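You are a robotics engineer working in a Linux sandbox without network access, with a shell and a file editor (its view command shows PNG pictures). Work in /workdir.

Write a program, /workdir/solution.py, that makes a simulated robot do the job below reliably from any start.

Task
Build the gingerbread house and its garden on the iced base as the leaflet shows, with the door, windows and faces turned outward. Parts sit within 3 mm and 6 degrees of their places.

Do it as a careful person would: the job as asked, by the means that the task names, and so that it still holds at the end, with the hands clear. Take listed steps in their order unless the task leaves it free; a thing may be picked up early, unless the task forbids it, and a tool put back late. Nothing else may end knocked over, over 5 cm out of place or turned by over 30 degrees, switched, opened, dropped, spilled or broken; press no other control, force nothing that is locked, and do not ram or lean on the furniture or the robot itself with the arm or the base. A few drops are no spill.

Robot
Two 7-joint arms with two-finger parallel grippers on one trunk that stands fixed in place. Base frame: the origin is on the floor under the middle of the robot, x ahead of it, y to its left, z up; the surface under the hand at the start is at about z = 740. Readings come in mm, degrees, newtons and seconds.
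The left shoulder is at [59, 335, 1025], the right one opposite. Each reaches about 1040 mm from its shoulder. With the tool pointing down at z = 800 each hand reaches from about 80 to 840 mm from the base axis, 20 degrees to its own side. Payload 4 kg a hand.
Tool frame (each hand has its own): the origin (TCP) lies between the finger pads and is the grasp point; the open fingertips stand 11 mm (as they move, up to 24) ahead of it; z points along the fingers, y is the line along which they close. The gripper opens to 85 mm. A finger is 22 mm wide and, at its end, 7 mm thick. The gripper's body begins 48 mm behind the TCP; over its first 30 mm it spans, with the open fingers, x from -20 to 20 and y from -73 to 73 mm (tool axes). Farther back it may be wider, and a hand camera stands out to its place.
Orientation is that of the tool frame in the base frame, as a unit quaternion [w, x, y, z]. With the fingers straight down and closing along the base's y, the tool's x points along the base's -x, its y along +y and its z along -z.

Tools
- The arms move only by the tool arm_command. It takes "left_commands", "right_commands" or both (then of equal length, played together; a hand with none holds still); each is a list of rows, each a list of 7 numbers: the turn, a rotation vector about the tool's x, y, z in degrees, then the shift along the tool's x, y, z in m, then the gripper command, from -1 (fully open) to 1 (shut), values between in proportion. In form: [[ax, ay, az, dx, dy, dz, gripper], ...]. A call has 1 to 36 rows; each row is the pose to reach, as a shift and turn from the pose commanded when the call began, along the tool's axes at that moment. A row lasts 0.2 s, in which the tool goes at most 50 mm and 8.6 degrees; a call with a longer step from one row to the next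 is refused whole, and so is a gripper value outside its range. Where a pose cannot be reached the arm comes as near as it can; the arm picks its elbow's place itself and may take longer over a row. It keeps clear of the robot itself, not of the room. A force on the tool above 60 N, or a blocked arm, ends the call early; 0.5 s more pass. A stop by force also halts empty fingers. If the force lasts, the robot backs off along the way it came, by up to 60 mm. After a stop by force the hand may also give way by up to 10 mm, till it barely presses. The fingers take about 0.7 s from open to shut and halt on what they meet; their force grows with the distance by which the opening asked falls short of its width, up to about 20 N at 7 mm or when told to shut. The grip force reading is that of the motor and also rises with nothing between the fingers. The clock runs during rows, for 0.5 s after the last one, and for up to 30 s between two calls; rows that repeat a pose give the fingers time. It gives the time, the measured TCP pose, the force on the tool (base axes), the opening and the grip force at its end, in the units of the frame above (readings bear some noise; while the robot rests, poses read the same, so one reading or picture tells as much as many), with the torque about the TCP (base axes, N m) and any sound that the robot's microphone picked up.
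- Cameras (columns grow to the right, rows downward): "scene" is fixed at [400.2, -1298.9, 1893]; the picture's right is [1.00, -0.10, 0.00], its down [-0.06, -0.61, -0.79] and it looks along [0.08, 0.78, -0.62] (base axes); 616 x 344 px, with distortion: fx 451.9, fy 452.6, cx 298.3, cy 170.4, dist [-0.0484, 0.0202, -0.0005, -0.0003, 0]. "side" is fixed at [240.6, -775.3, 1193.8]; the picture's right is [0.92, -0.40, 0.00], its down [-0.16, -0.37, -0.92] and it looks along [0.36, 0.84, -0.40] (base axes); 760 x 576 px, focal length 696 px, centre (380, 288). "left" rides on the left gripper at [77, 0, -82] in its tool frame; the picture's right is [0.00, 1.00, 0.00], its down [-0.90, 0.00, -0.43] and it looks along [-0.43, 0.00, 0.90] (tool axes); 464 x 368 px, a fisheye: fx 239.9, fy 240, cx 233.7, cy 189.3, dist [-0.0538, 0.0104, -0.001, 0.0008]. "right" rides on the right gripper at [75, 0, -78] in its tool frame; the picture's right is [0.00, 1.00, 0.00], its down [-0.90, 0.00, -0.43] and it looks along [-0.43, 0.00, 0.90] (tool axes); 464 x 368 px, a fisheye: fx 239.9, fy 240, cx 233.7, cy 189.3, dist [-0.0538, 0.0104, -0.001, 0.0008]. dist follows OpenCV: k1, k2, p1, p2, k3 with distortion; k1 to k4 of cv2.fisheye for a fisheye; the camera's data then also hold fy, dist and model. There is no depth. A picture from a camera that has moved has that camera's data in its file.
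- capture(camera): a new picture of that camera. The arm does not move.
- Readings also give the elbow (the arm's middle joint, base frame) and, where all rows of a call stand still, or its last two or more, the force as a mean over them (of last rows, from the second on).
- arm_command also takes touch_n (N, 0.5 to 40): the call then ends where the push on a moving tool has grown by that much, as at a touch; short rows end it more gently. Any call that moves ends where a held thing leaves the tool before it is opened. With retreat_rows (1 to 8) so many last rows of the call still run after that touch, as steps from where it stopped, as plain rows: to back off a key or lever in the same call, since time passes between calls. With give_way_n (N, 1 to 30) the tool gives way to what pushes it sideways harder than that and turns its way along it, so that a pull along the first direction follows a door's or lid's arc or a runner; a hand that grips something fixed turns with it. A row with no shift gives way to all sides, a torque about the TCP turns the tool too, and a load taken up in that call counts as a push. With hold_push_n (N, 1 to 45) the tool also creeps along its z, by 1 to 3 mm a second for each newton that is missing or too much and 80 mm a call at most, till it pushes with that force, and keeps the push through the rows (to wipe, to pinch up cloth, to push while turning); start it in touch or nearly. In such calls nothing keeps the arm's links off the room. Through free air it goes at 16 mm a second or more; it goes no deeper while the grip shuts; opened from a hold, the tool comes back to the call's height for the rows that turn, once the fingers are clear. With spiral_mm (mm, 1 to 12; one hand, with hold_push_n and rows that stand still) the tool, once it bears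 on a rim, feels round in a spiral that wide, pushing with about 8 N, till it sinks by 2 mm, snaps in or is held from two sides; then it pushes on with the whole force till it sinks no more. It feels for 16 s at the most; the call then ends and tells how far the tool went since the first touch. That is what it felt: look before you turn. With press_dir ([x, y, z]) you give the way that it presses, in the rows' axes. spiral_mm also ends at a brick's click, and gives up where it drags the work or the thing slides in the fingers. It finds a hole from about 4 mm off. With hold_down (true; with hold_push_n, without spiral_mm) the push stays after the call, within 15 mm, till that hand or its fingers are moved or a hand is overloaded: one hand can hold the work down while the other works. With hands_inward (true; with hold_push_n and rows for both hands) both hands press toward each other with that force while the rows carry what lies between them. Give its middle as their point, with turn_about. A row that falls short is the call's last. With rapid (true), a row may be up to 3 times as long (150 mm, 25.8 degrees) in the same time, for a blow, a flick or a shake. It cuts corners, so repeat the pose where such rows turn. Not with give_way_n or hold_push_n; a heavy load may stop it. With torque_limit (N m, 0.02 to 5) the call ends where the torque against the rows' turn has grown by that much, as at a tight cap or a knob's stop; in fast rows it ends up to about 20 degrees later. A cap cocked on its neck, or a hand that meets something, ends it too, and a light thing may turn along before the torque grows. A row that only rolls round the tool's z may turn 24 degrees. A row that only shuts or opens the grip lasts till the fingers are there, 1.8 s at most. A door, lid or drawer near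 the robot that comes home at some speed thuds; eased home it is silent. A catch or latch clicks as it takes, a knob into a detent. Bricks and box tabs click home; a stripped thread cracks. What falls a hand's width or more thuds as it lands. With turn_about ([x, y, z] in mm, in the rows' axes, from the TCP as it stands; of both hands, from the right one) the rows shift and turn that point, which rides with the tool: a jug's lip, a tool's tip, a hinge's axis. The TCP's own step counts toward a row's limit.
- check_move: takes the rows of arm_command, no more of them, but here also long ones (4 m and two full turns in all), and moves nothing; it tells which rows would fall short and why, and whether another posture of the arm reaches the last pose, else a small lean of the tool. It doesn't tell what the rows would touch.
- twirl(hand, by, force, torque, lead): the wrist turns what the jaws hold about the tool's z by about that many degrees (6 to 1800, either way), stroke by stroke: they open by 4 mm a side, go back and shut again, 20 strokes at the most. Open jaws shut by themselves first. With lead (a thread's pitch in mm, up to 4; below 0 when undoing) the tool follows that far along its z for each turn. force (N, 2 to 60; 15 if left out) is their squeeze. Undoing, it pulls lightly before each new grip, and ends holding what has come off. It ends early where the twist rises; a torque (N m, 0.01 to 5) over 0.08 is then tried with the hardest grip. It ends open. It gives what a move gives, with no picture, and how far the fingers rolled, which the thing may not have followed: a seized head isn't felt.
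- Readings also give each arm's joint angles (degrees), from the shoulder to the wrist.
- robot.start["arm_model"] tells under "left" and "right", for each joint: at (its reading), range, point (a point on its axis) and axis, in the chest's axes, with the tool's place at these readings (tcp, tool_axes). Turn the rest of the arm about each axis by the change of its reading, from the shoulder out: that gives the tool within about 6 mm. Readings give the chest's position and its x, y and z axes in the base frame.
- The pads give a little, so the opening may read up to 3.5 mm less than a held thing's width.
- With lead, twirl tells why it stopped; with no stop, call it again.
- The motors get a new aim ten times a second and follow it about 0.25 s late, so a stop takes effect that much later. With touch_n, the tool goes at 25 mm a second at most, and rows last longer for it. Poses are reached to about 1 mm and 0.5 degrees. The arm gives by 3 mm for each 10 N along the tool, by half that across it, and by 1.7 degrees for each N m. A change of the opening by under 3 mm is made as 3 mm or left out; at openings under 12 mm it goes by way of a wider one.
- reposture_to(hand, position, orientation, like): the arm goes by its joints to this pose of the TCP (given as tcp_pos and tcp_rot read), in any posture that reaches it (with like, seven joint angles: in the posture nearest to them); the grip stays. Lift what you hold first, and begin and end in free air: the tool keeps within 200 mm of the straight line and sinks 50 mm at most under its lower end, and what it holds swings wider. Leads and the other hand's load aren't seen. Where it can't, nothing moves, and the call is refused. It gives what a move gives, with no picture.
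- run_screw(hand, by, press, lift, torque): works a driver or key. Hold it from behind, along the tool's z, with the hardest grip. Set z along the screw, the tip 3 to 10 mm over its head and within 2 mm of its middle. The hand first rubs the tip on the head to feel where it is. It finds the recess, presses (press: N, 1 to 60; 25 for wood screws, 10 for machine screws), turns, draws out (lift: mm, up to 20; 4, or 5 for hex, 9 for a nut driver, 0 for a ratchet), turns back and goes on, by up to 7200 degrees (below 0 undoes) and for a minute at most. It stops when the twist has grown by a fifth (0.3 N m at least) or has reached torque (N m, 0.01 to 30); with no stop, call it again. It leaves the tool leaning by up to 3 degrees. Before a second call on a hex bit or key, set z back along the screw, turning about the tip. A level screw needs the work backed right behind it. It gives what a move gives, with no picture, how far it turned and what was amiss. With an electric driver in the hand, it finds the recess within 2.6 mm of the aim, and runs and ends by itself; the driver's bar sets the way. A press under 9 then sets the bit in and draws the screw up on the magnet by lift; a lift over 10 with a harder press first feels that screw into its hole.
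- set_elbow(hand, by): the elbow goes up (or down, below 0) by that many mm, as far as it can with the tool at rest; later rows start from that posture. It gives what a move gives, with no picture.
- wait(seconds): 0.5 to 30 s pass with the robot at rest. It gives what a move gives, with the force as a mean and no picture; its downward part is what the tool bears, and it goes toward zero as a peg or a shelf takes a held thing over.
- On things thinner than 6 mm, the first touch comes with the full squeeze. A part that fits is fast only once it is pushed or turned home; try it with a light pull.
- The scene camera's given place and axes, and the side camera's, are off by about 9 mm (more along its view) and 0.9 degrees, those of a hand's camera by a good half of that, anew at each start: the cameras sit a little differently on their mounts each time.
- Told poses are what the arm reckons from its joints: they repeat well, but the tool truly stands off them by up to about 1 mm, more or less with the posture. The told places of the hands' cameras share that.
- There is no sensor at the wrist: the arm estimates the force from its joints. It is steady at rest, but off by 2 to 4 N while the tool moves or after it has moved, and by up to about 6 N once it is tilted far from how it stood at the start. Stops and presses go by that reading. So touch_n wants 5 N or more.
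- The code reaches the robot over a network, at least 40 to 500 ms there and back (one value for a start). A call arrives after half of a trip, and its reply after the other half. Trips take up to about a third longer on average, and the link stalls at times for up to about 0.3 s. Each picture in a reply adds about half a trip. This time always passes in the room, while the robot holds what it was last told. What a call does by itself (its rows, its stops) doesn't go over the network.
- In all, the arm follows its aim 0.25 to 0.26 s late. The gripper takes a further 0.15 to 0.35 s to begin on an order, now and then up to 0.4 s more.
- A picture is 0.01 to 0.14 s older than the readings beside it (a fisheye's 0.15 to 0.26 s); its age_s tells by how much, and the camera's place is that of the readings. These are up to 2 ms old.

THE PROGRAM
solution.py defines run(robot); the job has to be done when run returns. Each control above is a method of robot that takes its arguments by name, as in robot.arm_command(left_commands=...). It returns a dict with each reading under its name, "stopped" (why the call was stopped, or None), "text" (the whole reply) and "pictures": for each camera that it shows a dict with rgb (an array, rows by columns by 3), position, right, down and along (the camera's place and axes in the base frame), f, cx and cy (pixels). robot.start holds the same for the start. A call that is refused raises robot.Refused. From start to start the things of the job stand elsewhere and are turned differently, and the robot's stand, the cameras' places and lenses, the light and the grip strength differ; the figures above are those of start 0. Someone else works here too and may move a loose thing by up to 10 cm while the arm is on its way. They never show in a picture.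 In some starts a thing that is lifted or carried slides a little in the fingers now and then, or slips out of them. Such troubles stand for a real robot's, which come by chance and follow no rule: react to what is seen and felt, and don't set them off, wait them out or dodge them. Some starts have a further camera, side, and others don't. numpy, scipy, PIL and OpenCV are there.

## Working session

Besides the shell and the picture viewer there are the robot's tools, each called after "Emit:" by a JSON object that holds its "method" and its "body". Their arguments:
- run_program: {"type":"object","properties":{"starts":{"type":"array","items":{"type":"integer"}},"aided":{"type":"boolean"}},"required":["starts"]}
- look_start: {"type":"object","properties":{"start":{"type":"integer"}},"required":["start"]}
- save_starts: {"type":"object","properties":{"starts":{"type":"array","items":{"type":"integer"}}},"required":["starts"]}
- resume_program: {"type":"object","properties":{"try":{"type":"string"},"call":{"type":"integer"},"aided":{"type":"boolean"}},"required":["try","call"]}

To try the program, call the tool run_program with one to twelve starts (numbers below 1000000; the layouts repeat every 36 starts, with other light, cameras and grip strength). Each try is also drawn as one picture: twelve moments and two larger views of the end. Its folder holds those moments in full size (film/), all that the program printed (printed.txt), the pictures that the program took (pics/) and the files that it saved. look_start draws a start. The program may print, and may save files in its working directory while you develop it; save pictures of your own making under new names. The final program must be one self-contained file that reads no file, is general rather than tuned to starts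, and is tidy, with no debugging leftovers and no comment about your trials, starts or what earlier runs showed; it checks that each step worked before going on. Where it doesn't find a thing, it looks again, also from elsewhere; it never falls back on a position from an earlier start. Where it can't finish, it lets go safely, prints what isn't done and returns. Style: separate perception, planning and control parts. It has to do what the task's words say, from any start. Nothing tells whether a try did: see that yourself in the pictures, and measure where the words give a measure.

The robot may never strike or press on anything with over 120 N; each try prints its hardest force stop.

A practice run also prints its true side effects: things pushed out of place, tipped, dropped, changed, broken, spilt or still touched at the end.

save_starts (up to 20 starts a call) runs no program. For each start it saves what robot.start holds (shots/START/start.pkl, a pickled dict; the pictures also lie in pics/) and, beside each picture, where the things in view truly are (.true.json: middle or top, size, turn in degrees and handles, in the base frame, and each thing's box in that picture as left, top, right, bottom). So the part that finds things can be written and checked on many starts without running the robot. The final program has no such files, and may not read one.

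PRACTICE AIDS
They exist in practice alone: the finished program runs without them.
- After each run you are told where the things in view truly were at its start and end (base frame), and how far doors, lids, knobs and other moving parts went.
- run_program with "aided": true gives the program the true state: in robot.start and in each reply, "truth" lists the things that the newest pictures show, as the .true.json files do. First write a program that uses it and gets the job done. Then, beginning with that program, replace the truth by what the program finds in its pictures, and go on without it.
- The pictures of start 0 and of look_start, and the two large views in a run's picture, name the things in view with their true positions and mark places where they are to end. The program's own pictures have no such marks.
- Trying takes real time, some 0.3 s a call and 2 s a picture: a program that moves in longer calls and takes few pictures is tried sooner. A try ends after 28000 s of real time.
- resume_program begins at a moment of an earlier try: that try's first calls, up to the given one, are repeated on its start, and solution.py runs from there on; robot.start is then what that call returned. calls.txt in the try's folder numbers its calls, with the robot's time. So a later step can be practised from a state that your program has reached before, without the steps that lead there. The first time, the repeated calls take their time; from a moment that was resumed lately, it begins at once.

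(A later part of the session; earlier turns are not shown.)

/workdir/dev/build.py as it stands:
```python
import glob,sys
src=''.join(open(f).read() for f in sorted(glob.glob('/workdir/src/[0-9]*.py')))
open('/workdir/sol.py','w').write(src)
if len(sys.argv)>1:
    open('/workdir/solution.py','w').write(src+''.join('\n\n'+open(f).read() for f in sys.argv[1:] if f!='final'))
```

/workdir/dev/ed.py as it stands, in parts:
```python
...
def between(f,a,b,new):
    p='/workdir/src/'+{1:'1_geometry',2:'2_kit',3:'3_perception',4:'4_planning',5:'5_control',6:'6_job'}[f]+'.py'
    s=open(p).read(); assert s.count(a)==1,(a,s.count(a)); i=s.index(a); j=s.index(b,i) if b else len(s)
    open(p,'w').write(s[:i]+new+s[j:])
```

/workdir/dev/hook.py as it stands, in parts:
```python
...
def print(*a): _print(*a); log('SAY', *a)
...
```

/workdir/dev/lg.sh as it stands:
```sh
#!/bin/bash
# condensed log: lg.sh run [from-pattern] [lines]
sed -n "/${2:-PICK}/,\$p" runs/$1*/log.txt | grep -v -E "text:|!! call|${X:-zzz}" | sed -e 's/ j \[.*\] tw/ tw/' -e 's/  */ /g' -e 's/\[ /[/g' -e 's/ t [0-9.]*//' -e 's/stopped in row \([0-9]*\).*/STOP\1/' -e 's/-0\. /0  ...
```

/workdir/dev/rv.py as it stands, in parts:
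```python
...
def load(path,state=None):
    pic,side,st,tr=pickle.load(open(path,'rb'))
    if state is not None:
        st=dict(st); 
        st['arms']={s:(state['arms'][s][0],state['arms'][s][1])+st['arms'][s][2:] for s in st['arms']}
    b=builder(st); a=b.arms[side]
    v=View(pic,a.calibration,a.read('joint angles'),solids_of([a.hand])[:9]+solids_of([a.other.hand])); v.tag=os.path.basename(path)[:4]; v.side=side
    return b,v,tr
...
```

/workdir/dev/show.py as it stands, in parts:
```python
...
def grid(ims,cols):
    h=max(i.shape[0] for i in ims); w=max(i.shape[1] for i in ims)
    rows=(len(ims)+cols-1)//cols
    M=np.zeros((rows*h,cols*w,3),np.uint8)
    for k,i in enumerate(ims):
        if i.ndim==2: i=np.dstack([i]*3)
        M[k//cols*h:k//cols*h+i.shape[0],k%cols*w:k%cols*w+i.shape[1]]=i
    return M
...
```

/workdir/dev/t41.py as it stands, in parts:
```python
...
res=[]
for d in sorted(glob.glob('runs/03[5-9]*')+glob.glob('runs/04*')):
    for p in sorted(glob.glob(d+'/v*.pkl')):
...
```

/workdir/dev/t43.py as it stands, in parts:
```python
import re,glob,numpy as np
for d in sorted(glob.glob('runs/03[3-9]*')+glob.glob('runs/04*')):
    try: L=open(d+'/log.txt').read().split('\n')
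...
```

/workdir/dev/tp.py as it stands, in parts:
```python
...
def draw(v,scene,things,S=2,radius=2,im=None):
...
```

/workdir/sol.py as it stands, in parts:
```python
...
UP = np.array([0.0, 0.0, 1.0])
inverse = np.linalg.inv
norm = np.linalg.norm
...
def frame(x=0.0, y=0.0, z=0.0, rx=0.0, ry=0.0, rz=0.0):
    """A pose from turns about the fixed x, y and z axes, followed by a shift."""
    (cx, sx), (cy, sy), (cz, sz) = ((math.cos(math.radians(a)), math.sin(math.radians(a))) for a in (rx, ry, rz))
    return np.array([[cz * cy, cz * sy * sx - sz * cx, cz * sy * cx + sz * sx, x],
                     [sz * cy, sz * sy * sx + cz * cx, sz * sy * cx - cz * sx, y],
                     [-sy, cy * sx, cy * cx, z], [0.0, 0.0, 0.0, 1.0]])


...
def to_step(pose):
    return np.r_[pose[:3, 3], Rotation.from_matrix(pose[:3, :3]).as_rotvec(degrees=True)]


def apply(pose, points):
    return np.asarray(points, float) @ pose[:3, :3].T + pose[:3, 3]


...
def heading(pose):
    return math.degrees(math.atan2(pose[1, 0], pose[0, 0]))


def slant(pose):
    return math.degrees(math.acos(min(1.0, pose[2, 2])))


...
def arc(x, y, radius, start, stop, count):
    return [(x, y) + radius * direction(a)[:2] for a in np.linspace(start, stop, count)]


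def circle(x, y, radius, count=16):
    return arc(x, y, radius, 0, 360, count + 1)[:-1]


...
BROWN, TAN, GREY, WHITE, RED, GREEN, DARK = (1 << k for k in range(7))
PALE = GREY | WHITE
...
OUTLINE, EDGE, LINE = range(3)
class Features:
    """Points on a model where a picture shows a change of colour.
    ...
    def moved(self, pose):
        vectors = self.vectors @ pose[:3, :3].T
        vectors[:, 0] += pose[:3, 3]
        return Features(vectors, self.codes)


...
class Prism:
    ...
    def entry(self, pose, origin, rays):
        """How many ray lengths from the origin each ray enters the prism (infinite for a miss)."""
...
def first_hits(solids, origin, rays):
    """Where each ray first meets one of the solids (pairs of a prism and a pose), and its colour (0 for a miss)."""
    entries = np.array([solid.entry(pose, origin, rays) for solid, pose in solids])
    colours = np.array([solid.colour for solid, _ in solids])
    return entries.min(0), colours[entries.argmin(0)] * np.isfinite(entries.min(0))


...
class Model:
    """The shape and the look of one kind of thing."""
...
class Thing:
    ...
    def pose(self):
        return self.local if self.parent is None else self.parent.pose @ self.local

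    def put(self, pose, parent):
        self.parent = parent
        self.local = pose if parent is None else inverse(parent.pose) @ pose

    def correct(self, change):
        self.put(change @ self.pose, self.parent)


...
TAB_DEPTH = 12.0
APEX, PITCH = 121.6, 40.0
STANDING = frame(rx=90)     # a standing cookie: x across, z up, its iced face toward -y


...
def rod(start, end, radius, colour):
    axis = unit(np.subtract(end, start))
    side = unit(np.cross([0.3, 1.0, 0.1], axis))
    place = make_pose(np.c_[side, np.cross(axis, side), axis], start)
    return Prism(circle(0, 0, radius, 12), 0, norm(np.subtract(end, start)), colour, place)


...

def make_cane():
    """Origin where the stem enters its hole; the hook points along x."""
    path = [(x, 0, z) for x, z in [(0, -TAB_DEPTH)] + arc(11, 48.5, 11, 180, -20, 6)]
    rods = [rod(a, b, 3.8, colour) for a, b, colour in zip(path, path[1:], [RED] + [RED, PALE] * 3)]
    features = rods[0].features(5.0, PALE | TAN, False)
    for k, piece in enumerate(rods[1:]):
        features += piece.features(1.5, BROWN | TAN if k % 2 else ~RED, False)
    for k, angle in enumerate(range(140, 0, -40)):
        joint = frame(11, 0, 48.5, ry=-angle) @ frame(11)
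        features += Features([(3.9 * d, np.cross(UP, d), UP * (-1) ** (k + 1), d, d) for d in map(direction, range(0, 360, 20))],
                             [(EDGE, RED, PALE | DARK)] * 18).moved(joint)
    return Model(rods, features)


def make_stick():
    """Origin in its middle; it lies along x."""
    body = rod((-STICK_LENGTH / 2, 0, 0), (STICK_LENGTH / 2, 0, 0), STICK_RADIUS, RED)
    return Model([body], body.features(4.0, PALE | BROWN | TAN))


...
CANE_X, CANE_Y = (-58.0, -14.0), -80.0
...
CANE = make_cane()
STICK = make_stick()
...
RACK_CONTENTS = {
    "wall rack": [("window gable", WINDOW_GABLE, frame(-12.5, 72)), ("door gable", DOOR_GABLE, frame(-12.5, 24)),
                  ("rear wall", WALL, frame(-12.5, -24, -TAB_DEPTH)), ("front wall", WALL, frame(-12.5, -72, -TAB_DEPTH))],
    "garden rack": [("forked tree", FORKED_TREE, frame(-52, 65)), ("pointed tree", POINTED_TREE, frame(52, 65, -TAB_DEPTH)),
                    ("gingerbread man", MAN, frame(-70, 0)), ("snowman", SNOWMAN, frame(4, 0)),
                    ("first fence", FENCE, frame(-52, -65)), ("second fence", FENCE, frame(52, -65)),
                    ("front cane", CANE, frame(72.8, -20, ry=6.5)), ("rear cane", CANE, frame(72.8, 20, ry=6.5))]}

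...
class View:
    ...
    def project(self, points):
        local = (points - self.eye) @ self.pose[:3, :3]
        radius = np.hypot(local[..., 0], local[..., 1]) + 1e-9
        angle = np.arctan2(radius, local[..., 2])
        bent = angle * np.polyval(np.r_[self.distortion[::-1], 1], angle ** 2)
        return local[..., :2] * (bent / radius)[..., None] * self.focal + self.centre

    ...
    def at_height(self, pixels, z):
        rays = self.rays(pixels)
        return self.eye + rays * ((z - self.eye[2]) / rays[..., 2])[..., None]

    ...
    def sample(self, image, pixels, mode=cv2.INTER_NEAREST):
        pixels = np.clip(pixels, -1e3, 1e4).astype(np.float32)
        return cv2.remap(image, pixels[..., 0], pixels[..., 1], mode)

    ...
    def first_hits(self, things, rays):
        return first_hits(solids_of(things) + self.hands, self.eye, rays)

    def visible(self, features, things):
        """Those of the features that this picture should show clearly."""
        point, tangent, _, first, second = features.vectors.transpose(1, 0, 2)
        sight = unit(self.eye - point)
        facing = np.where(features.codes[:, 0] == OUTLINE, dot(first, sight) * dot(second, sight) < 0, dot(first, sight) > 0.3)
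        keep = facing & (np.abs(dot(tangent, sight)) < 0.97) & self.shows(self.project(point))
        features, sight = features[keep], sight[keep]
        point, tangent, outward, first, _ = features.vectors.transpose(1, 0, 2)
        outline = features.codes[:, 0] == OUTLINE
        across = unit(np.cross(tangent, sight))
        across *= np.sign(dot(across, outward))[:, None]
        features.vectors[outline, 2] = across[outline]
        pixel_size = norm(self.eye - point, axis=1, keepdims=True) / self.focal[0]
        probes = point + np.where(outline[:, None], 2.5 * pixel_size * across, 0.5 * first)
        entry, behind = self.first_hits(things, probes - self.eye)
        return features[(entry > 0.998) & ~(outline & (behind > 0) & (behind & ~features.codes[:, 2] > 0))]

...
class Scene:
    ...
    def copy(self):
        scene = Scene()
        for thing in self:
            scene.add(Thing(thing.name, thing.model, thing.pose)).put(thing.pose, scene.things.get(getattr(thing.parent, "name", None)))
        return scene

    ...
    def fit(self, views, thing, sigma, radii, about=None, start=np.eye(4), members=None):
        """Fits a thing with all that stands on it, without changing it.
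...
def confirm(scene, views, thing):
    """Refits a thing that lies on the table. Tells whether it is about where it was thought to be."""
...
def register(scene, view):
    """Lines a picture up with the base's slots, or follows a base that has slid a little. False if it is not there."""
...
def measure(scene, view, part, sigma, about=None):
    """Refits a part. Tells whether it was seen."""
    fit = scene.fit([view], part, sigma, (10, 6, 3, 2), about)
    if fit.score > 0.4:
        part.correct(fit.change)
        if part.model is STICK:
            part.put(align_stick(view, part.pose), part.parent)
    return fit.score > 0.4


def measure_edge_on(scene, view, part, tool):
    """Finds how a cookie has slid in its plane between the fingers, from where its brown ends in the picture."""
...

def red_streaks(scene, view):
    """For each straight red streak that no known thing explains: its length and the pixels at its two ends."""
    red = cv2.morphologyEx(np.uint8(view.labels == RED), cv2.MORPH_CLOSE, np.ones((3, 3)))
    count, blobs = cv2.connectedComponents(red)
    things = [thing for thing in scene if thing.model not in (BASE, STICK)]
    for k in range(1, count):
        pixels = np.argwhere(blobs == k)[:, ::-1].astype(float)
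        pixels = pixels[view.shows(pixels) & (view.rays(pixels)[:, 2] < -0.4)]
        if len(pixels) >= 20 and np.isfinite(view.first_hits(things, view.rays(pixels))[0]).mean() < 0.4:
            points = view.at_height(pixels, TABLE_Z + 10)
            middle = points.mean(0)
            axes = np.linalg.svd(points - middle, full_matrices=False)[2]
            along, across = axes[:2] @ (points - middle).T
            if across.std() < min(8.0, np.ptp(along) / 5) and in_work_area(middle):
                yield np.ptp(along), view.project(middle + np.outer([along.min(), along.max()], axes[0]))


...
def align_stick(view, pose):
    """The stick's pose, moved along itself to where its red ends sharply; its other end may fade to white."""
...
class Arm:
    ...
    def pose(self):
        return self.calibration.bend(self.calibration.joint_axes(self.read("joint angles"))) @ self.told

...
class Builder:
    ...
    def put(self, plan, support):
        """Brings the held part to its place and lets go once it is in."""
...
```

View /workdir/v/a.png

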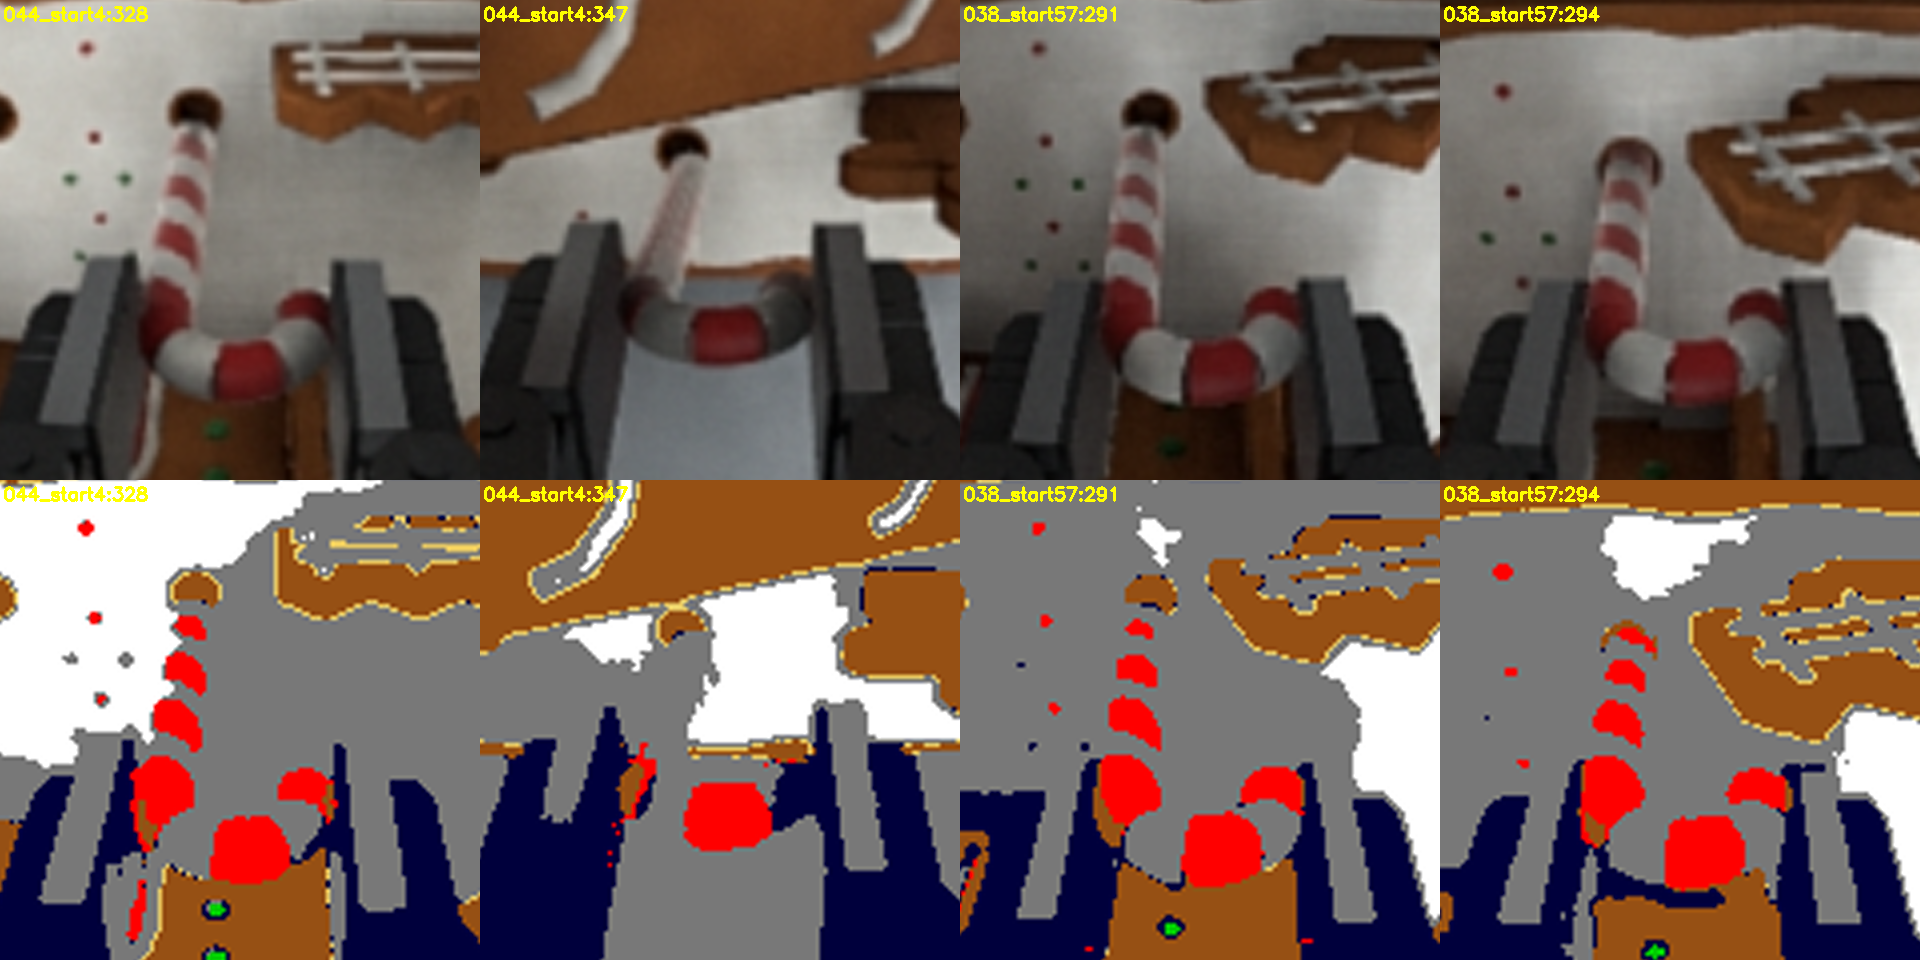

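```bash
cd /workdir && cp -r src src_bak_ctx6 && cat > dev/ed11.py <<'E'
from dev.ed import *
between(2,'def make_cane():','def make_stick():','''def make_cane():
    """Origin where the stem enters its hole; the hook points along x. Only the hook's stripes are always alike."""
    path = [(x, 0, z) for x, z in [(0, -TAB_DEPTH)] + arc(11, 50, 11, 180, -20, 11)]
    colours = [RED | PALE] + [RED, RED, PALE, PALE] * 3
    rods, features = [rod(a, b, 4.0, colour) for a, b, colour in zip(path, path[1:], colours)], Features()
    for piece in rods[1:]:
        features += piece.features(1.5, ~RED if piece.colour == RED else BROWN | TAN, False)
    for k, angle in enumerate(range(140, 0, -40)):
        joint = frame(11, 0, 50, ry=-angle) @ frame(11)
        features += Features([(4.0 * d, np.cross(UP, d), UP * (-1) ** (k + 1), d, d) for d in map(direction, range(0, 360, 15))],
                             [(EDGE, RED, PALE | DARK)] * 24).moved(joint)
    return Model(rods, features)


''')
sub(2,'frame(72.8, -20, ry=6.5)), ("rear cane", CANE, frame(72.8, 20, ry=6.5))','frame(72.6, -20, ry=5.5)), ("rear cane", CANE, frame(72.6, 20, ry=5.5))')
E
python -m dev.ed11 && python dev/build.py && cat > dev/t45.py <<'E'
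from dev.rv import *
def tru(b,tr,t):
    B=[x for x in tr if 'iced' in x['name']]
    c=apply(t.pose,(11,0,26.5)); x=min(tr,key=lambda x:norm(np.array(x['centre'])-c))
    return t.pose[:3,:3].T@(np.array(x['centre'])-c),x['tilt'],round((x['yaw']-heading(t.pose)+90)%180-90,1)
for r,tag in (('044_start4',328),('044_start4',347),('038_start57',291),('038_start57',294)):
    for sig in ((4,1.5,4,.01,.01,.5),(4,1.5,.7,.01,.01,.5),(4,1.5,4,2,.01,.5)):
        b,v,tr=load('runs/%s/v%03d.pkl'%(r,tag)); a=b.arms[v.side]; t=a.load
        f=b.scene.fit([v],t,sig,(10,6,3,2),a.pose@frame(z=12)); t.correct(f.change)
        print(r,tag,f.step,f.hits,f.count,'true',*tru(b,tr,t),round(slant(t.pose),1))
for r,tag,n in (('044_start4',322,'front cane'),('044_start4',322,'rear cane'),('044_start4',341,'rear cane'),('038_start57',285,'front cane'),('038_start57',285,'rear cane'),('037_start57',289,'front cane'),('037_start57',321,'front cane'),('037_start57',321,'rear cane')):
    b,v,tr=load('runs/%s/v%03d.pkl'%(r,tag)); t=b.scene[n]; confirm(b.scene,[v],t.parent)
    t.local=[p for nn,m,p in RACK_CONTENTS['garden rack'] if nn==n][0]
    f=b.scene.fit([v],t,(.5,.5,.2,2,2,3),(12,6,3,2)); t.correct(f.change)
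    print(r,tag,n,f.step,f.hits,f.count,'true',*(tru(b,tr,t) if tr else ()),round(slant(t.pose),1))
E
python -m dev.t45
```

```text
044_start4 328 [-3.98 -0.73  6.97 -0.    0.   -0.09] 47 66 true [-0.56  4.84  6.27] 2 0.4 1.9
044_start4 328 [ 0.89 -0.4   0.68 -0.    0.    0.  ] 42 67 true [-0.91 -0.03 -0.03] 2 0.5 1.9
044_start4 328 [-3.97 -0.7   6.99 -0.36  0.   -0.11] 47 66 true [-0.74  4.84  6.28] 2 0.3 2.3
044_start4 347 [-2.17 -0.69  3.76  0.   -0.   -0.08] 32 75 true [2.29 1.97 4.84] 4 0.3 2.1
044_start4 347 [ 0.45 -0.6   0.44  0.    0.   -0.07] 34 74 true [2.2  0.09 1.06] 4 0.3 2.1
044_start4 347 [-1.3  -1.1   2.56  2.45 -0.   -0.03] 35 78 true [3.73 1.33 3.64] 4 -0.2 0.5
038_start57 291 [-1.4   0.25  3.92  0.   -0.   -0.04] 54 72 true [-0.57  1.06  4.34] 2 0.5 0.1
038_start57 291 [ 1.18  0.26  0.63  0.   -0.   -0.01] 48 72 true [-0.58 -1.52  1.05] 2 0.6 0.1
038_start57 291 [-1.42  0.14  3.94  0.69 -0.    0.01] 53 72 true [-0.19  1.08  4.36] 2 0.6 0.7
038_start57 294 [-3.11  0.54  6.23  0.   -0.   -0.05] 44 58 true [0.68 2.17 6.25] 1 -0.5 0.2
038_start57 294 [ 0.91  0.63  0.76  0.   -0.    0.04] 35 59 true [ 0.57 -1.86  0.79] 1 -0.4 0.2
038_start57 294 [-3.11  0.32  6.25  1.06 -0.   -0.01] 44 58 true [1.27 2.17 6.29] 1 -0.4 1.2
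044_start4 322 front cane [-0.05  0.05 -0.05 -0.96  0.47  1.72] 55 89 true [-1.57  0.23 -0.32] 7 -0.6 6.0
044_start4 322 rear cane [-0.08  0.06 -0.03 -0.96 -1.52  1.03] 47 75 true [-2.26 -0.13  0.2 ] 5 0.0 4.1
044_start4 341 rear cane [ 0.03  0.03 -0.03 -0.27 -0.68  1.78] 49 81 true [-1.31 -0.52  0.44] 6 -1.2 4.8
038_start57 285 front cane [-0.07  0.04 -0.05 -0.44  0.24 -1.42] 57 90 true [-2.22 -0.41 -0.45] 7 2.3 5.8
038_start57 285 rear cane [-0.07 -0.03 -0.03 -0.34 -0.04 -1.  ] 53 68 true [-2.59 -0.32 -0.56] 6 1.8 5.5
037_start57 289 front cane [-0.19 -0.19 -0.1   2.25 -0.31  4.2 ] 46 93 true [-1.7   0.18 -0.47] 7 -3.3 5.7
037_start57 321 front cane [-0.1   0.1  -0.07 -1.43  0.27 -2.68] 41 79 true [-2.79 -0.29 -0.49] 7 3.5 6.0
037_start57 321 rear cane [-0.08  0.12 -0.05 -2.42  0.4  -1.97] 45 87 true [-3.29  0.18 -0.5 ] 7 -0.3 6.4
```

```bash
cd /workdir && cat > dev/t46.py <<'E'
from dev.rv import *
ims=[]
for r,tag in (('044_start4',328),('044_start4',347),('038_start57',291),('038_start57',294)):
    b,v,tr=load('runs/%s/v%03d.pkl'%(r,tag)); a=b.arms[v.side]; t=a.load
    t.local=t.local@frame(z=-0.3)
    f=b.scene.fit([v],t,(4,1.5,.1,.01,.01,.5),(10,6,3,2),a.pose@frame(z=12)); t.correct(f.change)
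    S=8;H=30; im=up(v.rgb.astype(np.uint8),S); draw(v,b.scene,[t],S,im=im); c=(v.project(apply(t.pose,(11,0,56)))*S).astype(int)
    ims.append(im[c[1]-H*S:c[1]+H*S,c[0]-45*S:c[0]+45*S].copy())
sv('a',grid(ims,2))
E
python -m dev.t46
```

```text
(no output)
```

View /workdir/v/a.png

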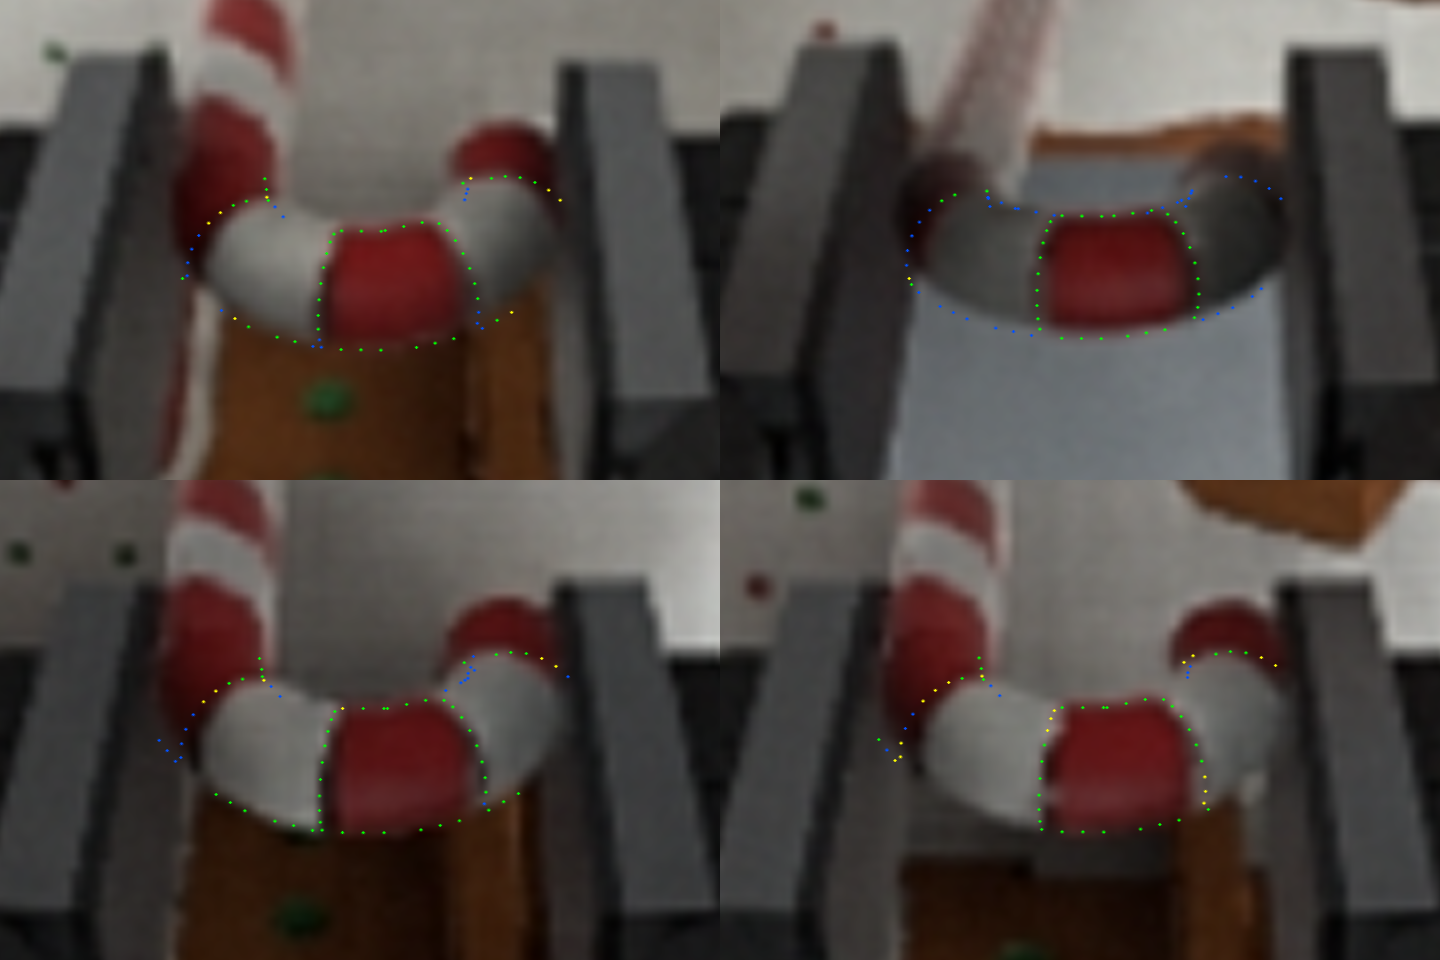

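```bash
cd /workdir && cat > dev/ed12.py <<'E'
from dev.ed import *
sub(2,'arc(11, 50, 11, 180, -20, 11)]','arc(HOOK[0], HOOK[2], HOOK[0], 180, -20, 11)]')
sub(2,'rod(a, b, 4.0, colour) for a, b, colour in zip(path','rod(a, b, 3.9, colour) for a, b, colour in zip(path')
sub(2,'joint = frame(11, 0, 50, ry=-angle) @ frame(11)','joint = frame(*HOOK, ry=-angle) @ frame(HOOK[0])')
sub(2,'[(4.0 * d,','[(3.9 * d,')
sub(2,'APEX, PITCH = 121.6, 40.0\n','APEX, PITCH = 121.6, 40.0\nHOOK = (10.7, 0.0, 50.0)    # the centre of a cane\'s bend\n')
sub(3,'''def red_streaks(''','''def measure_stem(scene, view, cane):
    """Finds how a held cane has turned about its hook, from its pink and from how it covers the dark holes in the base."""
    base = scene["base"].pose
    pixels = view.project(apply(cane.pose, (0, 0, -TAB_DEPTH))).round() + np.mgrid[-22:23, -22:23].reshape(2, -1).T
    ground = apply(inverse(base), view.at_height(pixels, base[2, 3]))
    over_hole = np.min([norm(ground - (x, CANE_Y, 0), axis=1) for x in CANE_X], axis=0) < 5
    red, green, _ = (view.sample(view.rgb, pixels[None])[0] / view.calibration.table_colour).T
    dark, rays = view.sample(view.labels, pixels[None])[0] & (BROWN | DARK) > 0, view.rays(pixels)
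    evidence = np.where(over_hole, 1 - 2.0 * dark, ~dark * np.clip(8 * (red - green) / (red + green + 0.01) - 0.1, -0.1, 0.3))

    def pose(turn):
        return cane.pose @ frame(*HOOK, *turn) @ inverse(frame(*HOOK))

    def worth(turn):
        return evidence[np.isfinite(CANE.solids[0].entry(pose(turn), view.eye, rays))].sum() - 0.5 * norm(turn)

    best = np.zeros(2)
    for step in (1.5, 0.3):
        best = max(best + step * np.mgrid[-5:6, -5:6].reshape(2, -1).T, key=worth)
    cane.put(pose(best), cane.parent)


def red_streaks(''')
E
python -m dev.ed12 && python dev/build.py && cat > dev/t47.py <<'E'
from dev.rv import *
import sys
def tru(b,tr,t):
    c=apply(t.pose,(11,0,26.5)); x=min(tr,key=lambda x:norm(np.array(x['centre'])-c))
    return t.pose[:3,:3].T@(np.array(x['centre'])-c),x['tilt'],round((x['yaw']-heading(t.pose)+90)%180-90,1)
ims=[]
for a in sys.argv[1:]:
    r,tag=a.split(':'); tag=int(tag)
    b,v,tr=load('runs/%s/v%03d.pkl'%(r,tag)); a=b.arms[v.side]; t=a.load
    register(b.scene,v)
    f=b.scene.fit([v],t,(4,1,.3,.01,.01,.5),(10,6,3,2),a.pose@frame(z=12)); t.correct(f.change); p0=t.pose; t0=time.time()
    measure_stem(b.scene,v,t)
    print(r,tag,f.step,f.hits,f.count,to_step(inverse(p0)@t.pose)[3:],'true',*(tru(b,tr,t) if tr else ()),round(slant(t.pose),1),time.time()-t0)
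    S=8;H=30; im=up(v.rgb.astype(np.uint8),S); c=(v.project(apply(t.pose,(0,0,0)))*S).astype(int)
    g=np.stack(np.meshgrid(np.arange(c[0]-H*S,c[0]+H*S),np.arange(c[1]-H*S,c[1]+H*S)),-1)
    M=np.isfinite(CANE.solids[0].entry(t.pose,v.eye,v.rays((g.reshape(-1,2)+.5)/S-.5))).reshape(g.shape[:2])
    im=im[c[1]-H*S:c[1]+H*S,c[0]-H*S:c[0]+H*S].copy(); cs,_=cv2.findContours(np.uint8(M),cv2.RETR_LIST,cv2.CHAIN_APPROX_NONE); cv2.drawContours(im,cs,-1,(0,255,255),1)
    for x in CANE_X:
        for p in v.project(apply(b.base.pose,[(*q,0) for q in circle(x,CANE_Y,5.55)])): cv2.circle(im,tuple(((p+.5)*S-c+H*S).astype(int)),2,(0,255,0),-1)
    ims.append(im)
sv('a',grid(ims,min(4,len(ims))))
E
python -m dev.t47 044_start4:328 044_start4:347 038_start57:291
```

```text
044_start4 328 [ 1.23 -0.08  0.14 -0.    0.   -0.  ] 47 67 [-0.3 -0.3 -0. ] true [-1.34 -0.24 -0.57] 2 0.5 2.3 0.5553438663482666
044_start4 347 [ 0.71 -0.23  0.04  0.   -0.   -0.07] 33 77 [-0. -3.  0.] true [ 0.63 -0.08  0.53] 4 0.3 5.1 0.5825614929199219
038_start57 291 [ 1.35  0.63  0.05  0.   -0.   -0.03] 53 72 [-0.3   2.1   0.01] true [-0.11 -1.57  0.46] 2 0.6 2.2 0.5282833576202393
```

View /workdir/v/a.png

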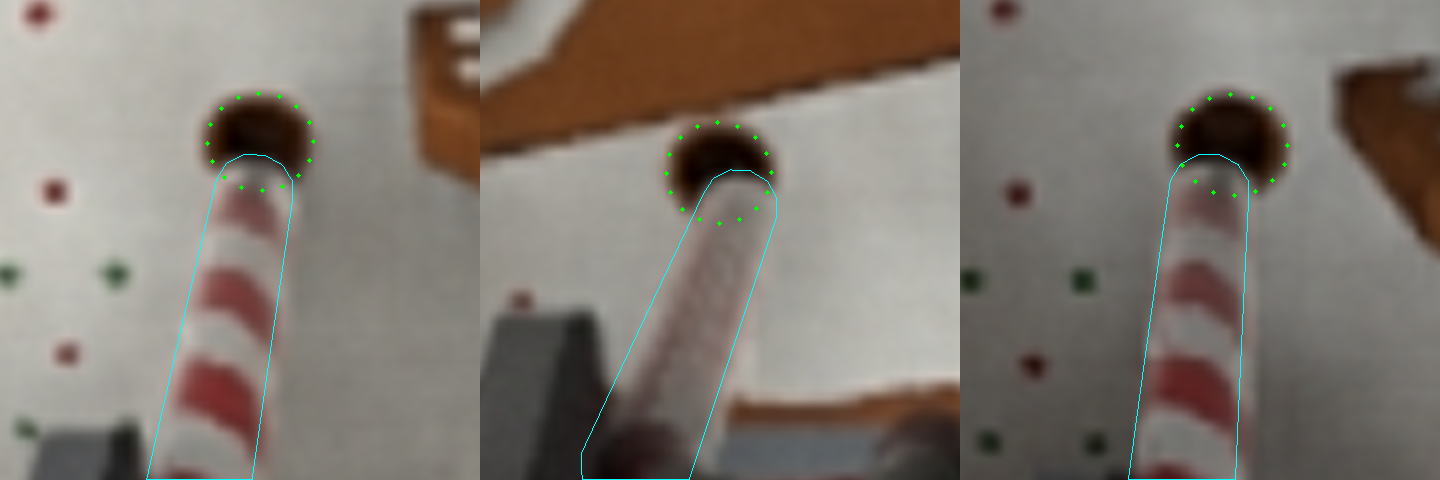

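```bash
cd /workdir && for r in 033 034 035 036 037; do for d in runs/$r*; do [ -f $d/log.txt ] && awk -v d=$d '/^PUT/{n=$2" "$3} /slid|measured/{s=$0} /^  grip/{if(n!=""){print substr(d,6),n,s; n=""}}' $d/log.txt; done; done | sed -e 's/  */ /g' | cut -c1-130
```

```text
035_start55 door gable slid [-0. 0. 0.] true or gable [-2.85 0.6 -2.07] dyaw -0.5 tilt 0
035_start55 window gable slid [0. 0. 2.] true ow gable [ 0.28 0.03 -1.17] dyaw -0.1 tilt 1
035_start57 door gable slid [-0. 0. 0.] true or gable [-0.19 -0.54 0.24] dyaw 0.3 tilt 1
035_start57 window gable slid [0. 0. 0.] true ow gable [1.58 0.93 0.55] dyaw 0.3 tilt 1
035_start57 left wall slid [ 0. 0. -0.] true ead wall [0.22 0.16 0.4 ] dyaw 0.4 tilt 0
035_start57 right wall slid [0. 0. 0.] true ead wall [-0.75 -0.59 -0.34] dyaw 0.6 tilt 0
035_start57 left roof measured True second roof true ead roof [ 0.91 -1.99 2.86] dyaw 0.5 tilt 42
035_start57 right roof measured True first roof true ead roof [-0.44 0.02 1.38] dyaw 0.6 tilt 42
035_start57 gingerbread man slid [ 0. 0. -0.] true read man [-1.13 -0.55 0.51] dyaw 0.6 tilt 0
035_start57 snowman call slid [0. 0. 0.] true n cookie [-1.84 -0.24 -0.31] dyaw 0.5 tilt 0
035_start57 forked tree slid [ 0. -0. 0.] true e cookie [-0.13 -0.36 1.24] dyaw 0.5 tilt 1
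035_start57 peppermint stick measured True peppermint stick true nt stick [-2.61 1.17 4.28] dyaw 0.5 tilt 8
035_start57 right fence slid [-0. 0. 0.] true ad fence [-0.63 0.51 0.65] dyaw 0.1 tilt 0
035_start57 left fence slid [-0. 0. 4.] true ad fence [ 1.07 -1.27 4.93] dyaw 0.4 tilt 17
035_start58 door gable slid [-0. -0. -0.] true or gable [-1.56 -1.75 1.18] dyaw -0.2 tilt 0
035_start58 window gable slid [0. 0. 0.] true ow gable [2.77 1.33 1.11] dyaw 0.7 tilt 1
035_start58 right wall slid [-0. -0. 0.] true ead wall [ 0.85 2.69 -0.09] dyaw -0.3 tilt 0
035_start58 left wall slid [-0. -0. -0.] true ead wall [-0.25 -2.51 0.02] dyaw -0.3 tilt 0
035_start58 right roof measured True second roof true ead roof [-0.82 -0.04 0.68] dyaw 0.6 tilt 40
```

```bash
cd /workdir && W=150 dev/lg.sh 044_start4 "PICK peppermint stick left call 272" 26; F=1 python -m dev.crop peppermint_stick 170 044_start4:281 044_start4:287
```

```text
PICK peppermint stick left call 272 cost 1.6 lean 0 hold [0 0 21. 0 0 180.] cpu 98
 move 273 right [380 -620 1090.] err [1.08 -0.01 -0.1 -0.3 0.16 -0.13] F [1.7, 0.5, -0.3] w 85.2 0.1 tw 89 
 move 274 left [512.43 240.99 821. ] err [0.77 0.1 0.18 -0.08 0.11 0.3 ] F [0.3, -1.0, 2.3] w 24.0 0.1 tw -31 
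 look v275 left
 stick (array([518.29, 240.51, 745. ]), 178.7, 0.0)
 move 276 left [518.29 240.51 806. ] err [-0.22 -0.75 0.33 -0.09 0.11 -0.1 ] F [-0.8, -0.3, 1.7] w 24.0 0.0 tw -32 
 move 277 left [518.29 240.51 766. ] err [-0.52 -0.42 -0.48 -0.1 0.11 -0.1 ] F [-0.8, 0.5, 3.0] w 24.0 0.1 tw -34 
 grip 278 left 7.2 9.6 6.6
 move 279 left [517.88 240.86 781.68] err [0.2 0.02 -0.04 -0.06 0.08 0.05] F [0.3, 1.4, 0.4] w 9.6 5.7 tw -33 
PUT peppermint stick call 279
 move 280 left [535.47 -16.49 928.06] err [0.53 -0.53 0.2 0 -0.15 -0.15] F [-0.9, 1.0, 1.8] w 9.6 6.3 tw 37 
 look v281 left
 fit base 1 [-0.02 -0.04 0 0 0 0 ] 43/48
 fit peppermint stick 1 [-3.04 -1.13 4.98 0.05 -0.14 -0.27] 44/61
 measured True peppermint stick true nt stick [2.17 0.3 4.8 ] dyaw -0.1 tilt 10
 move 282 left [534.87 -21.81 926.05] err [0.04 0.04 0.4 -0.05 -0.21 -0.01] F [0.2, 1.2, 2.1] w 9.6 6.4 tw 38 
 move 283 left [534.9 -21.9 913.03] err [0.31 -0.62 0.9 -0.03 -0.15 -0.01] F [0.1, 0.6, 1.7] w 9.6 6.1 tw 37 
 grip 284 left 17 17.1 0.1
 move 285 left [535.49 -22.44 963.24] err [-0.08 -0.02 -0.03 0.09 -0.08 0 ] F [0.2, 1.4, 0.3] w 17.1 0.1 tw 38 
 move 286 left [509.69 27.82 982.5 ] err [0.1 -0.47 -0.38 -0.43 -0.01 0.01] F [1.0, -0.5, 1.6] w 85.2 0.0 tw 46 
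 look v287 left
 fit base 1 [-0.03 -0.09 0 0 0 0 ] 52/73
 fit peppermint stick 1 [1.56 0.97 -2. -1.83 -0.74 0.36] 67/88
 measured True peppermint stick true nt stick [0.65 -0.53 0.59] dyaw -0.1 tilt 11
 DONE peppermint stick est err [1.56 0.97 -2. -1.83 -0.74 0.36] true nt stick [2.21 0.46 -1.38] dyaw 0.3 tilt 11
PICK second fence right call 287 cost 0.0 lean 0 hold [0 0 36.38 0 0 0 ] cpu 103
```

View /workdir/v/a.png

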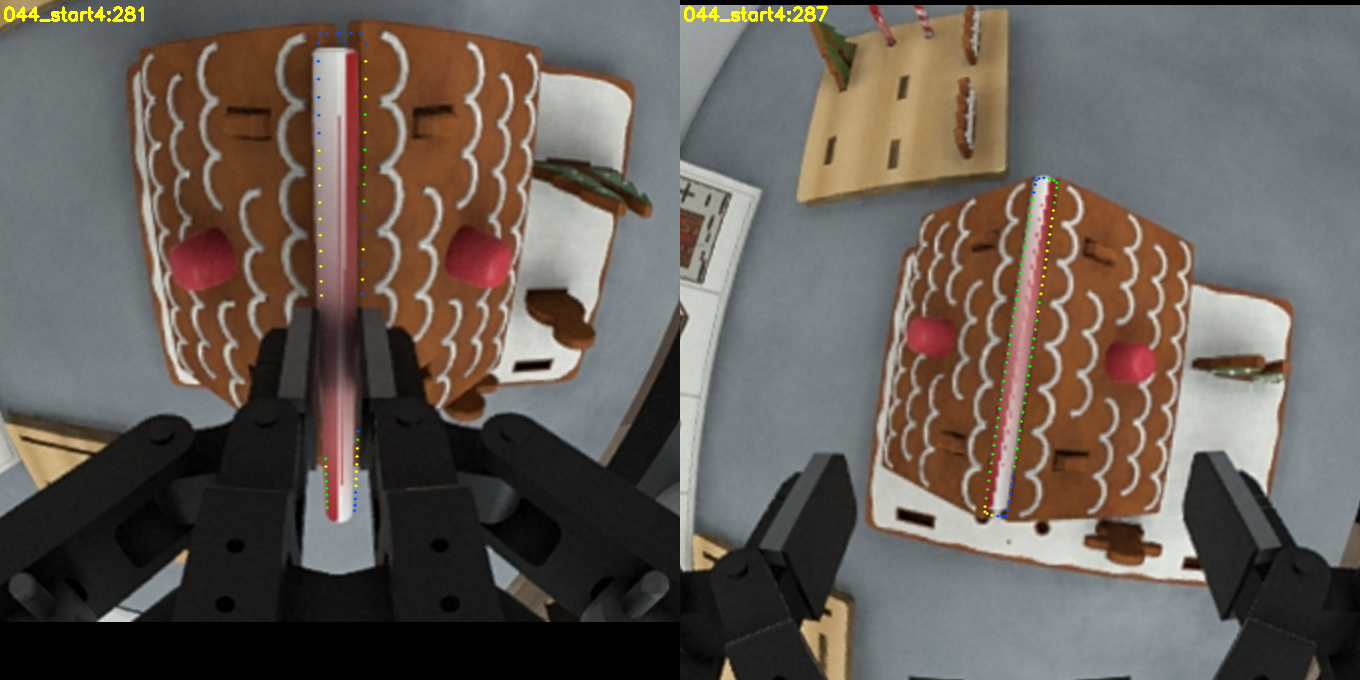

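```bash
cd /workdir && cat > dev/ed13.py <<'E'
from dev.ed import *
sub(2,'HOOK = (10.7, 0.0, 50.0)','HOOK = (10.0, 0.0, 50.0)')
sub(2,'arc(HOOK[0], HOOK[2], HOOK[0], 180, -20, 11)]','arc(HOOK[0], HOOK[2], 10.7, 180, -20, 11)]')
sub(2,'[(0, -TAB_DEPTH)] + arc(HOOK[0], HOOK[2], 10.7, 180, -20, 11)]','[(0, -TAB_DEPTH), (0, HOOK[2])] + arc(HOOK[0], HOOK[2], 10.7, 160, -20, 10)]')
sub(2,'@ frame(HOOK[0])','@ frame(10.7)')
sub(2,'''STICK_RADIUS, RED)
    return Model([body], body.features(4.0, PALE | BROWN | TAN))''','''STICK_RADIUS, RED | PALE)
    return Model([body], body.features(4.0, BROWN))''')
sub(3,'''        entry, behind = self.first_hits(things, probes - self.eye)
        return features[(entry > 0.998) & ~(outline & (behind > 0) & (behind & ~features.codes[:, 2] > 0))]''',
'''        entry, behind = self.first_hits(things, probes - self.eye)
        return features[(entry > 0.998) & ~(outline & (np.where(behind, behind, GREY) & ~features.codes[:, 2] > 0))]''')
sub(3,'''    fit = scene.fit([view], part, sigma, (10, 6, 3, 2), about)
    if fit.score > 0.4:
        part.correct(fit.change)
        if part.model is STICK:
            part.put(align_stick(view, part.pose), part.parent)
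''','''    if part.model is STICK:
        part.put(align_stick(view, part.pose), part.parent)
    fit = scene.fit([view], part, sigma, (12, 6, 3, 2), about)
    if fit.score > 0.4:
        part.correct(fit.change)
''')
E
python -m dev.ed13 && python dev/build.py && cat > dev/t48.py <<'E'
from dev.rv import *
import sys
ims=[]
for d in sorted(glob.glob('runs/03[5-9]*')+glob.glob('runs/04*')):
  for p in sorted(glob.glob(d+'/v*.pkl')):
    pic,side,st,tr=pickle.load(open(p,'rb'))
    if 'left roof' not in st['filled'] or 'right fence' in st['filled'] or 'left fence' in st['filled'] or not tr: continue
    if st['things']['peppermint stick'][1] not in ('left','right','base') or 'peppermint stick' in st['filled']: continue
    b,v,tr=load(p); t=b.stick; a=b.arms[side]; register(b.scene,v)
    x=[x for x in tr if 'stick' in x['name']][0]; B=[x for x in tr if 'iced' in x['name']][0]; bo=(np.array(B['centre'])-b.base.pose[:3,3])*(1,1,0)
    e=lambda: t.pose[:3,:3].T@(np.array(x['centre'])-t.pose[:3,3]-bo)
    e0=e(); p0=t.local.copy()
    t.put(align_stick(v,t.pose),t.parent); e1=e(); 
    f=b.scene.fit([v],t,(3,1,.3,.01,1,.5) if a.load else (3,1,.5,.01,.5,1),(12,6,3,2),a.pose@frame(z=12) if a.load else None); t.correct(f.change)
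    print(p,bool(a.load),e0,e1,e(),f.step,f.hits,f.count)
E
python -m dev.t48; python -m dev.t47 044_start4:328 044_start4:347 038_start57:291
```

```text
runs/035_start57/v221.pkl True [-0.52 -1.43 -0.2 ] [-0.77 -1.43 -0.2 ] [-2.22  0.64  0.25] [-1.4  -2.07  0.06  0.   -0.5   0.01] 38 55
runs/035_start57/v224.pkl True [-0.69  1.53  3.23] [-0.19  1.53  3.23] [0.37 1.06 3.15] [ 0.61  0.44  0.03 -0.   -0.2   0.25] 47 59
runs/035_start57/v228.pkl False [-0.92  1.2  -1.37] [-1.67  1.2  -1.37] [-1.58  0.47 -1.18] [-0.08  0.75 -0.19  0.    0.01  0.47] 65 82
runs/035_start57/v230.pkl False [8.9  1.14 1.11] [-0.1   1.14  1.11] [-1.1  -0.37  1.14] [ 1.    1.49 -0.03 -0.    0.05 -0.81] 65 79
runs/044_start4/v281.pkl True [-3.13  1.43 -0.18] [-0.88  1.43 -0.18] [ 0.07  0.31 -0.11] [-0.77 -1.13  0.11  0.   -1.03 -0.21] 38 44
runs/044_start4/v287.pkl False [ 2.21  0.46 -1.38] [ 0.21  0.46 -1.38] [-0.48 -0.2  -1.2 ] [ 0.7   0.66 -0.17 -0.   -0.01  0.14] 75 82
044_start4 328 [ 1.22  0.52  0.11 -0.    0.   -0.01] 42 65 [-0.3  0.9  0. ] true [-1.45 -0.23 -0.61] 2 0.4 1.1 0.42627620697021484
044_start4 347 [ 0.71  0.46  0.04  0.   -0.   -0.07] 33 50 [-0.  -2.7 -0. ] true [ 0.06 -0.08  0.53] 4 0.3 4.8 0.476269006729126
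038_start57 291 [ 1.35  1.32  0.06  0.   -0.    0.  ] 50 70 [-0.3   2.7   0.01] true [-0.56 -1.57  0.47] 2 0.6 2.8 0.47943782806396484
```

```bash
cd /workdir && grep -E "locate|cal |look|SAY" runs/044_start0/log.txt | head -40 | cut -c1-170; cat dev/t38.py | head -30
```

```text
  look v003 left t 3.2
  look v004 right t 3.2
  locate base True [510.82  25.85 748.75] 177.5
  locate wall rack True [686.34 334.74 735.21] -87.6
  locate garden rack False [-5000.     0.     0.] 0.0
  locate first roof True [ 403.15 -281.92  725.1 ] -164.0
  locate second roof True [374.06 239.26 735.2 ] 89.2
  locate leaflet True [826.5   69.15 740.12] -89.2
  look v007 left t 17.8
  locate garden rack True [ 685.99 -240.23  757.35] -92.8
  look v010 right t 27.1
  look v012 right t 29.6
  look v014 right t 31.8
  look v016 right t 35.9
  look v018 right t 37.9
  look v021 left t 46.8
  look v023 left t 50.3
  look v025 left t 52.1
  look v027 left t 55.9
  look v029 left t 59.3
  cal False [0.97 0.96 0.96 0.94 0.98 0.94 0.23 0.27 0.75 0.98 0.5  0.68] [510.3   37.87 762.49] 177.8 3.81 
SAY Setback: the base could not be measured.
  look v035 left t 80.3
  look v036 right t 80.3
  locate base True [510.66  25.28 749.26] 177.5
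  locate wall rack True [685.93 332.24 736.68] -87.9
  locate garden rack True [ 683.56 -251.03  736.45] -93.2
  locate first roof True [ 402.85 -282.19  724.36] -164.1
  locate second roof True [373.51 238.91 735.21] 89.2
  locate leaflet True [826.35  68.93 740.11] -89.1
  look v039 right t 94.3
  look v041 right t 96.8
  look v043 right t 99.0
  look v045 right t 103.0
  look v047 right t 105.0
  look v050 left t 113.7
  look v052 left t 117.3
  look v054 left t 119.2
  look v056 left t 123.0
  look v058 left t 125.5
from dev.rv import *
for f in ('runs/043_start12/s026.pkl','runs/041_start0/s031.pkl','runs/041_start17/s026.pkl'):
    b=builder(pickle.load(open(f,'rb'))); tot=0; d=downhill(b.base); out=[]
    for c in range(6):
        p=baring_push(b.scene,c); b.base.local=shifted(b.base.local,p.shift); tot+=p.shift@d; out.append('%s%s %.0f'%(p.side[0],p.shift[:2].round(),tot))
        for r in ('first roof','second roof'):
            t=b.scene[r]
            while margin(BASE,b.base.pose,apply(t.pose,ROOF.cloud))<0: t.local=shifted(t.local,unit(p.shift)*3)
    print(f[5:16],out)
```

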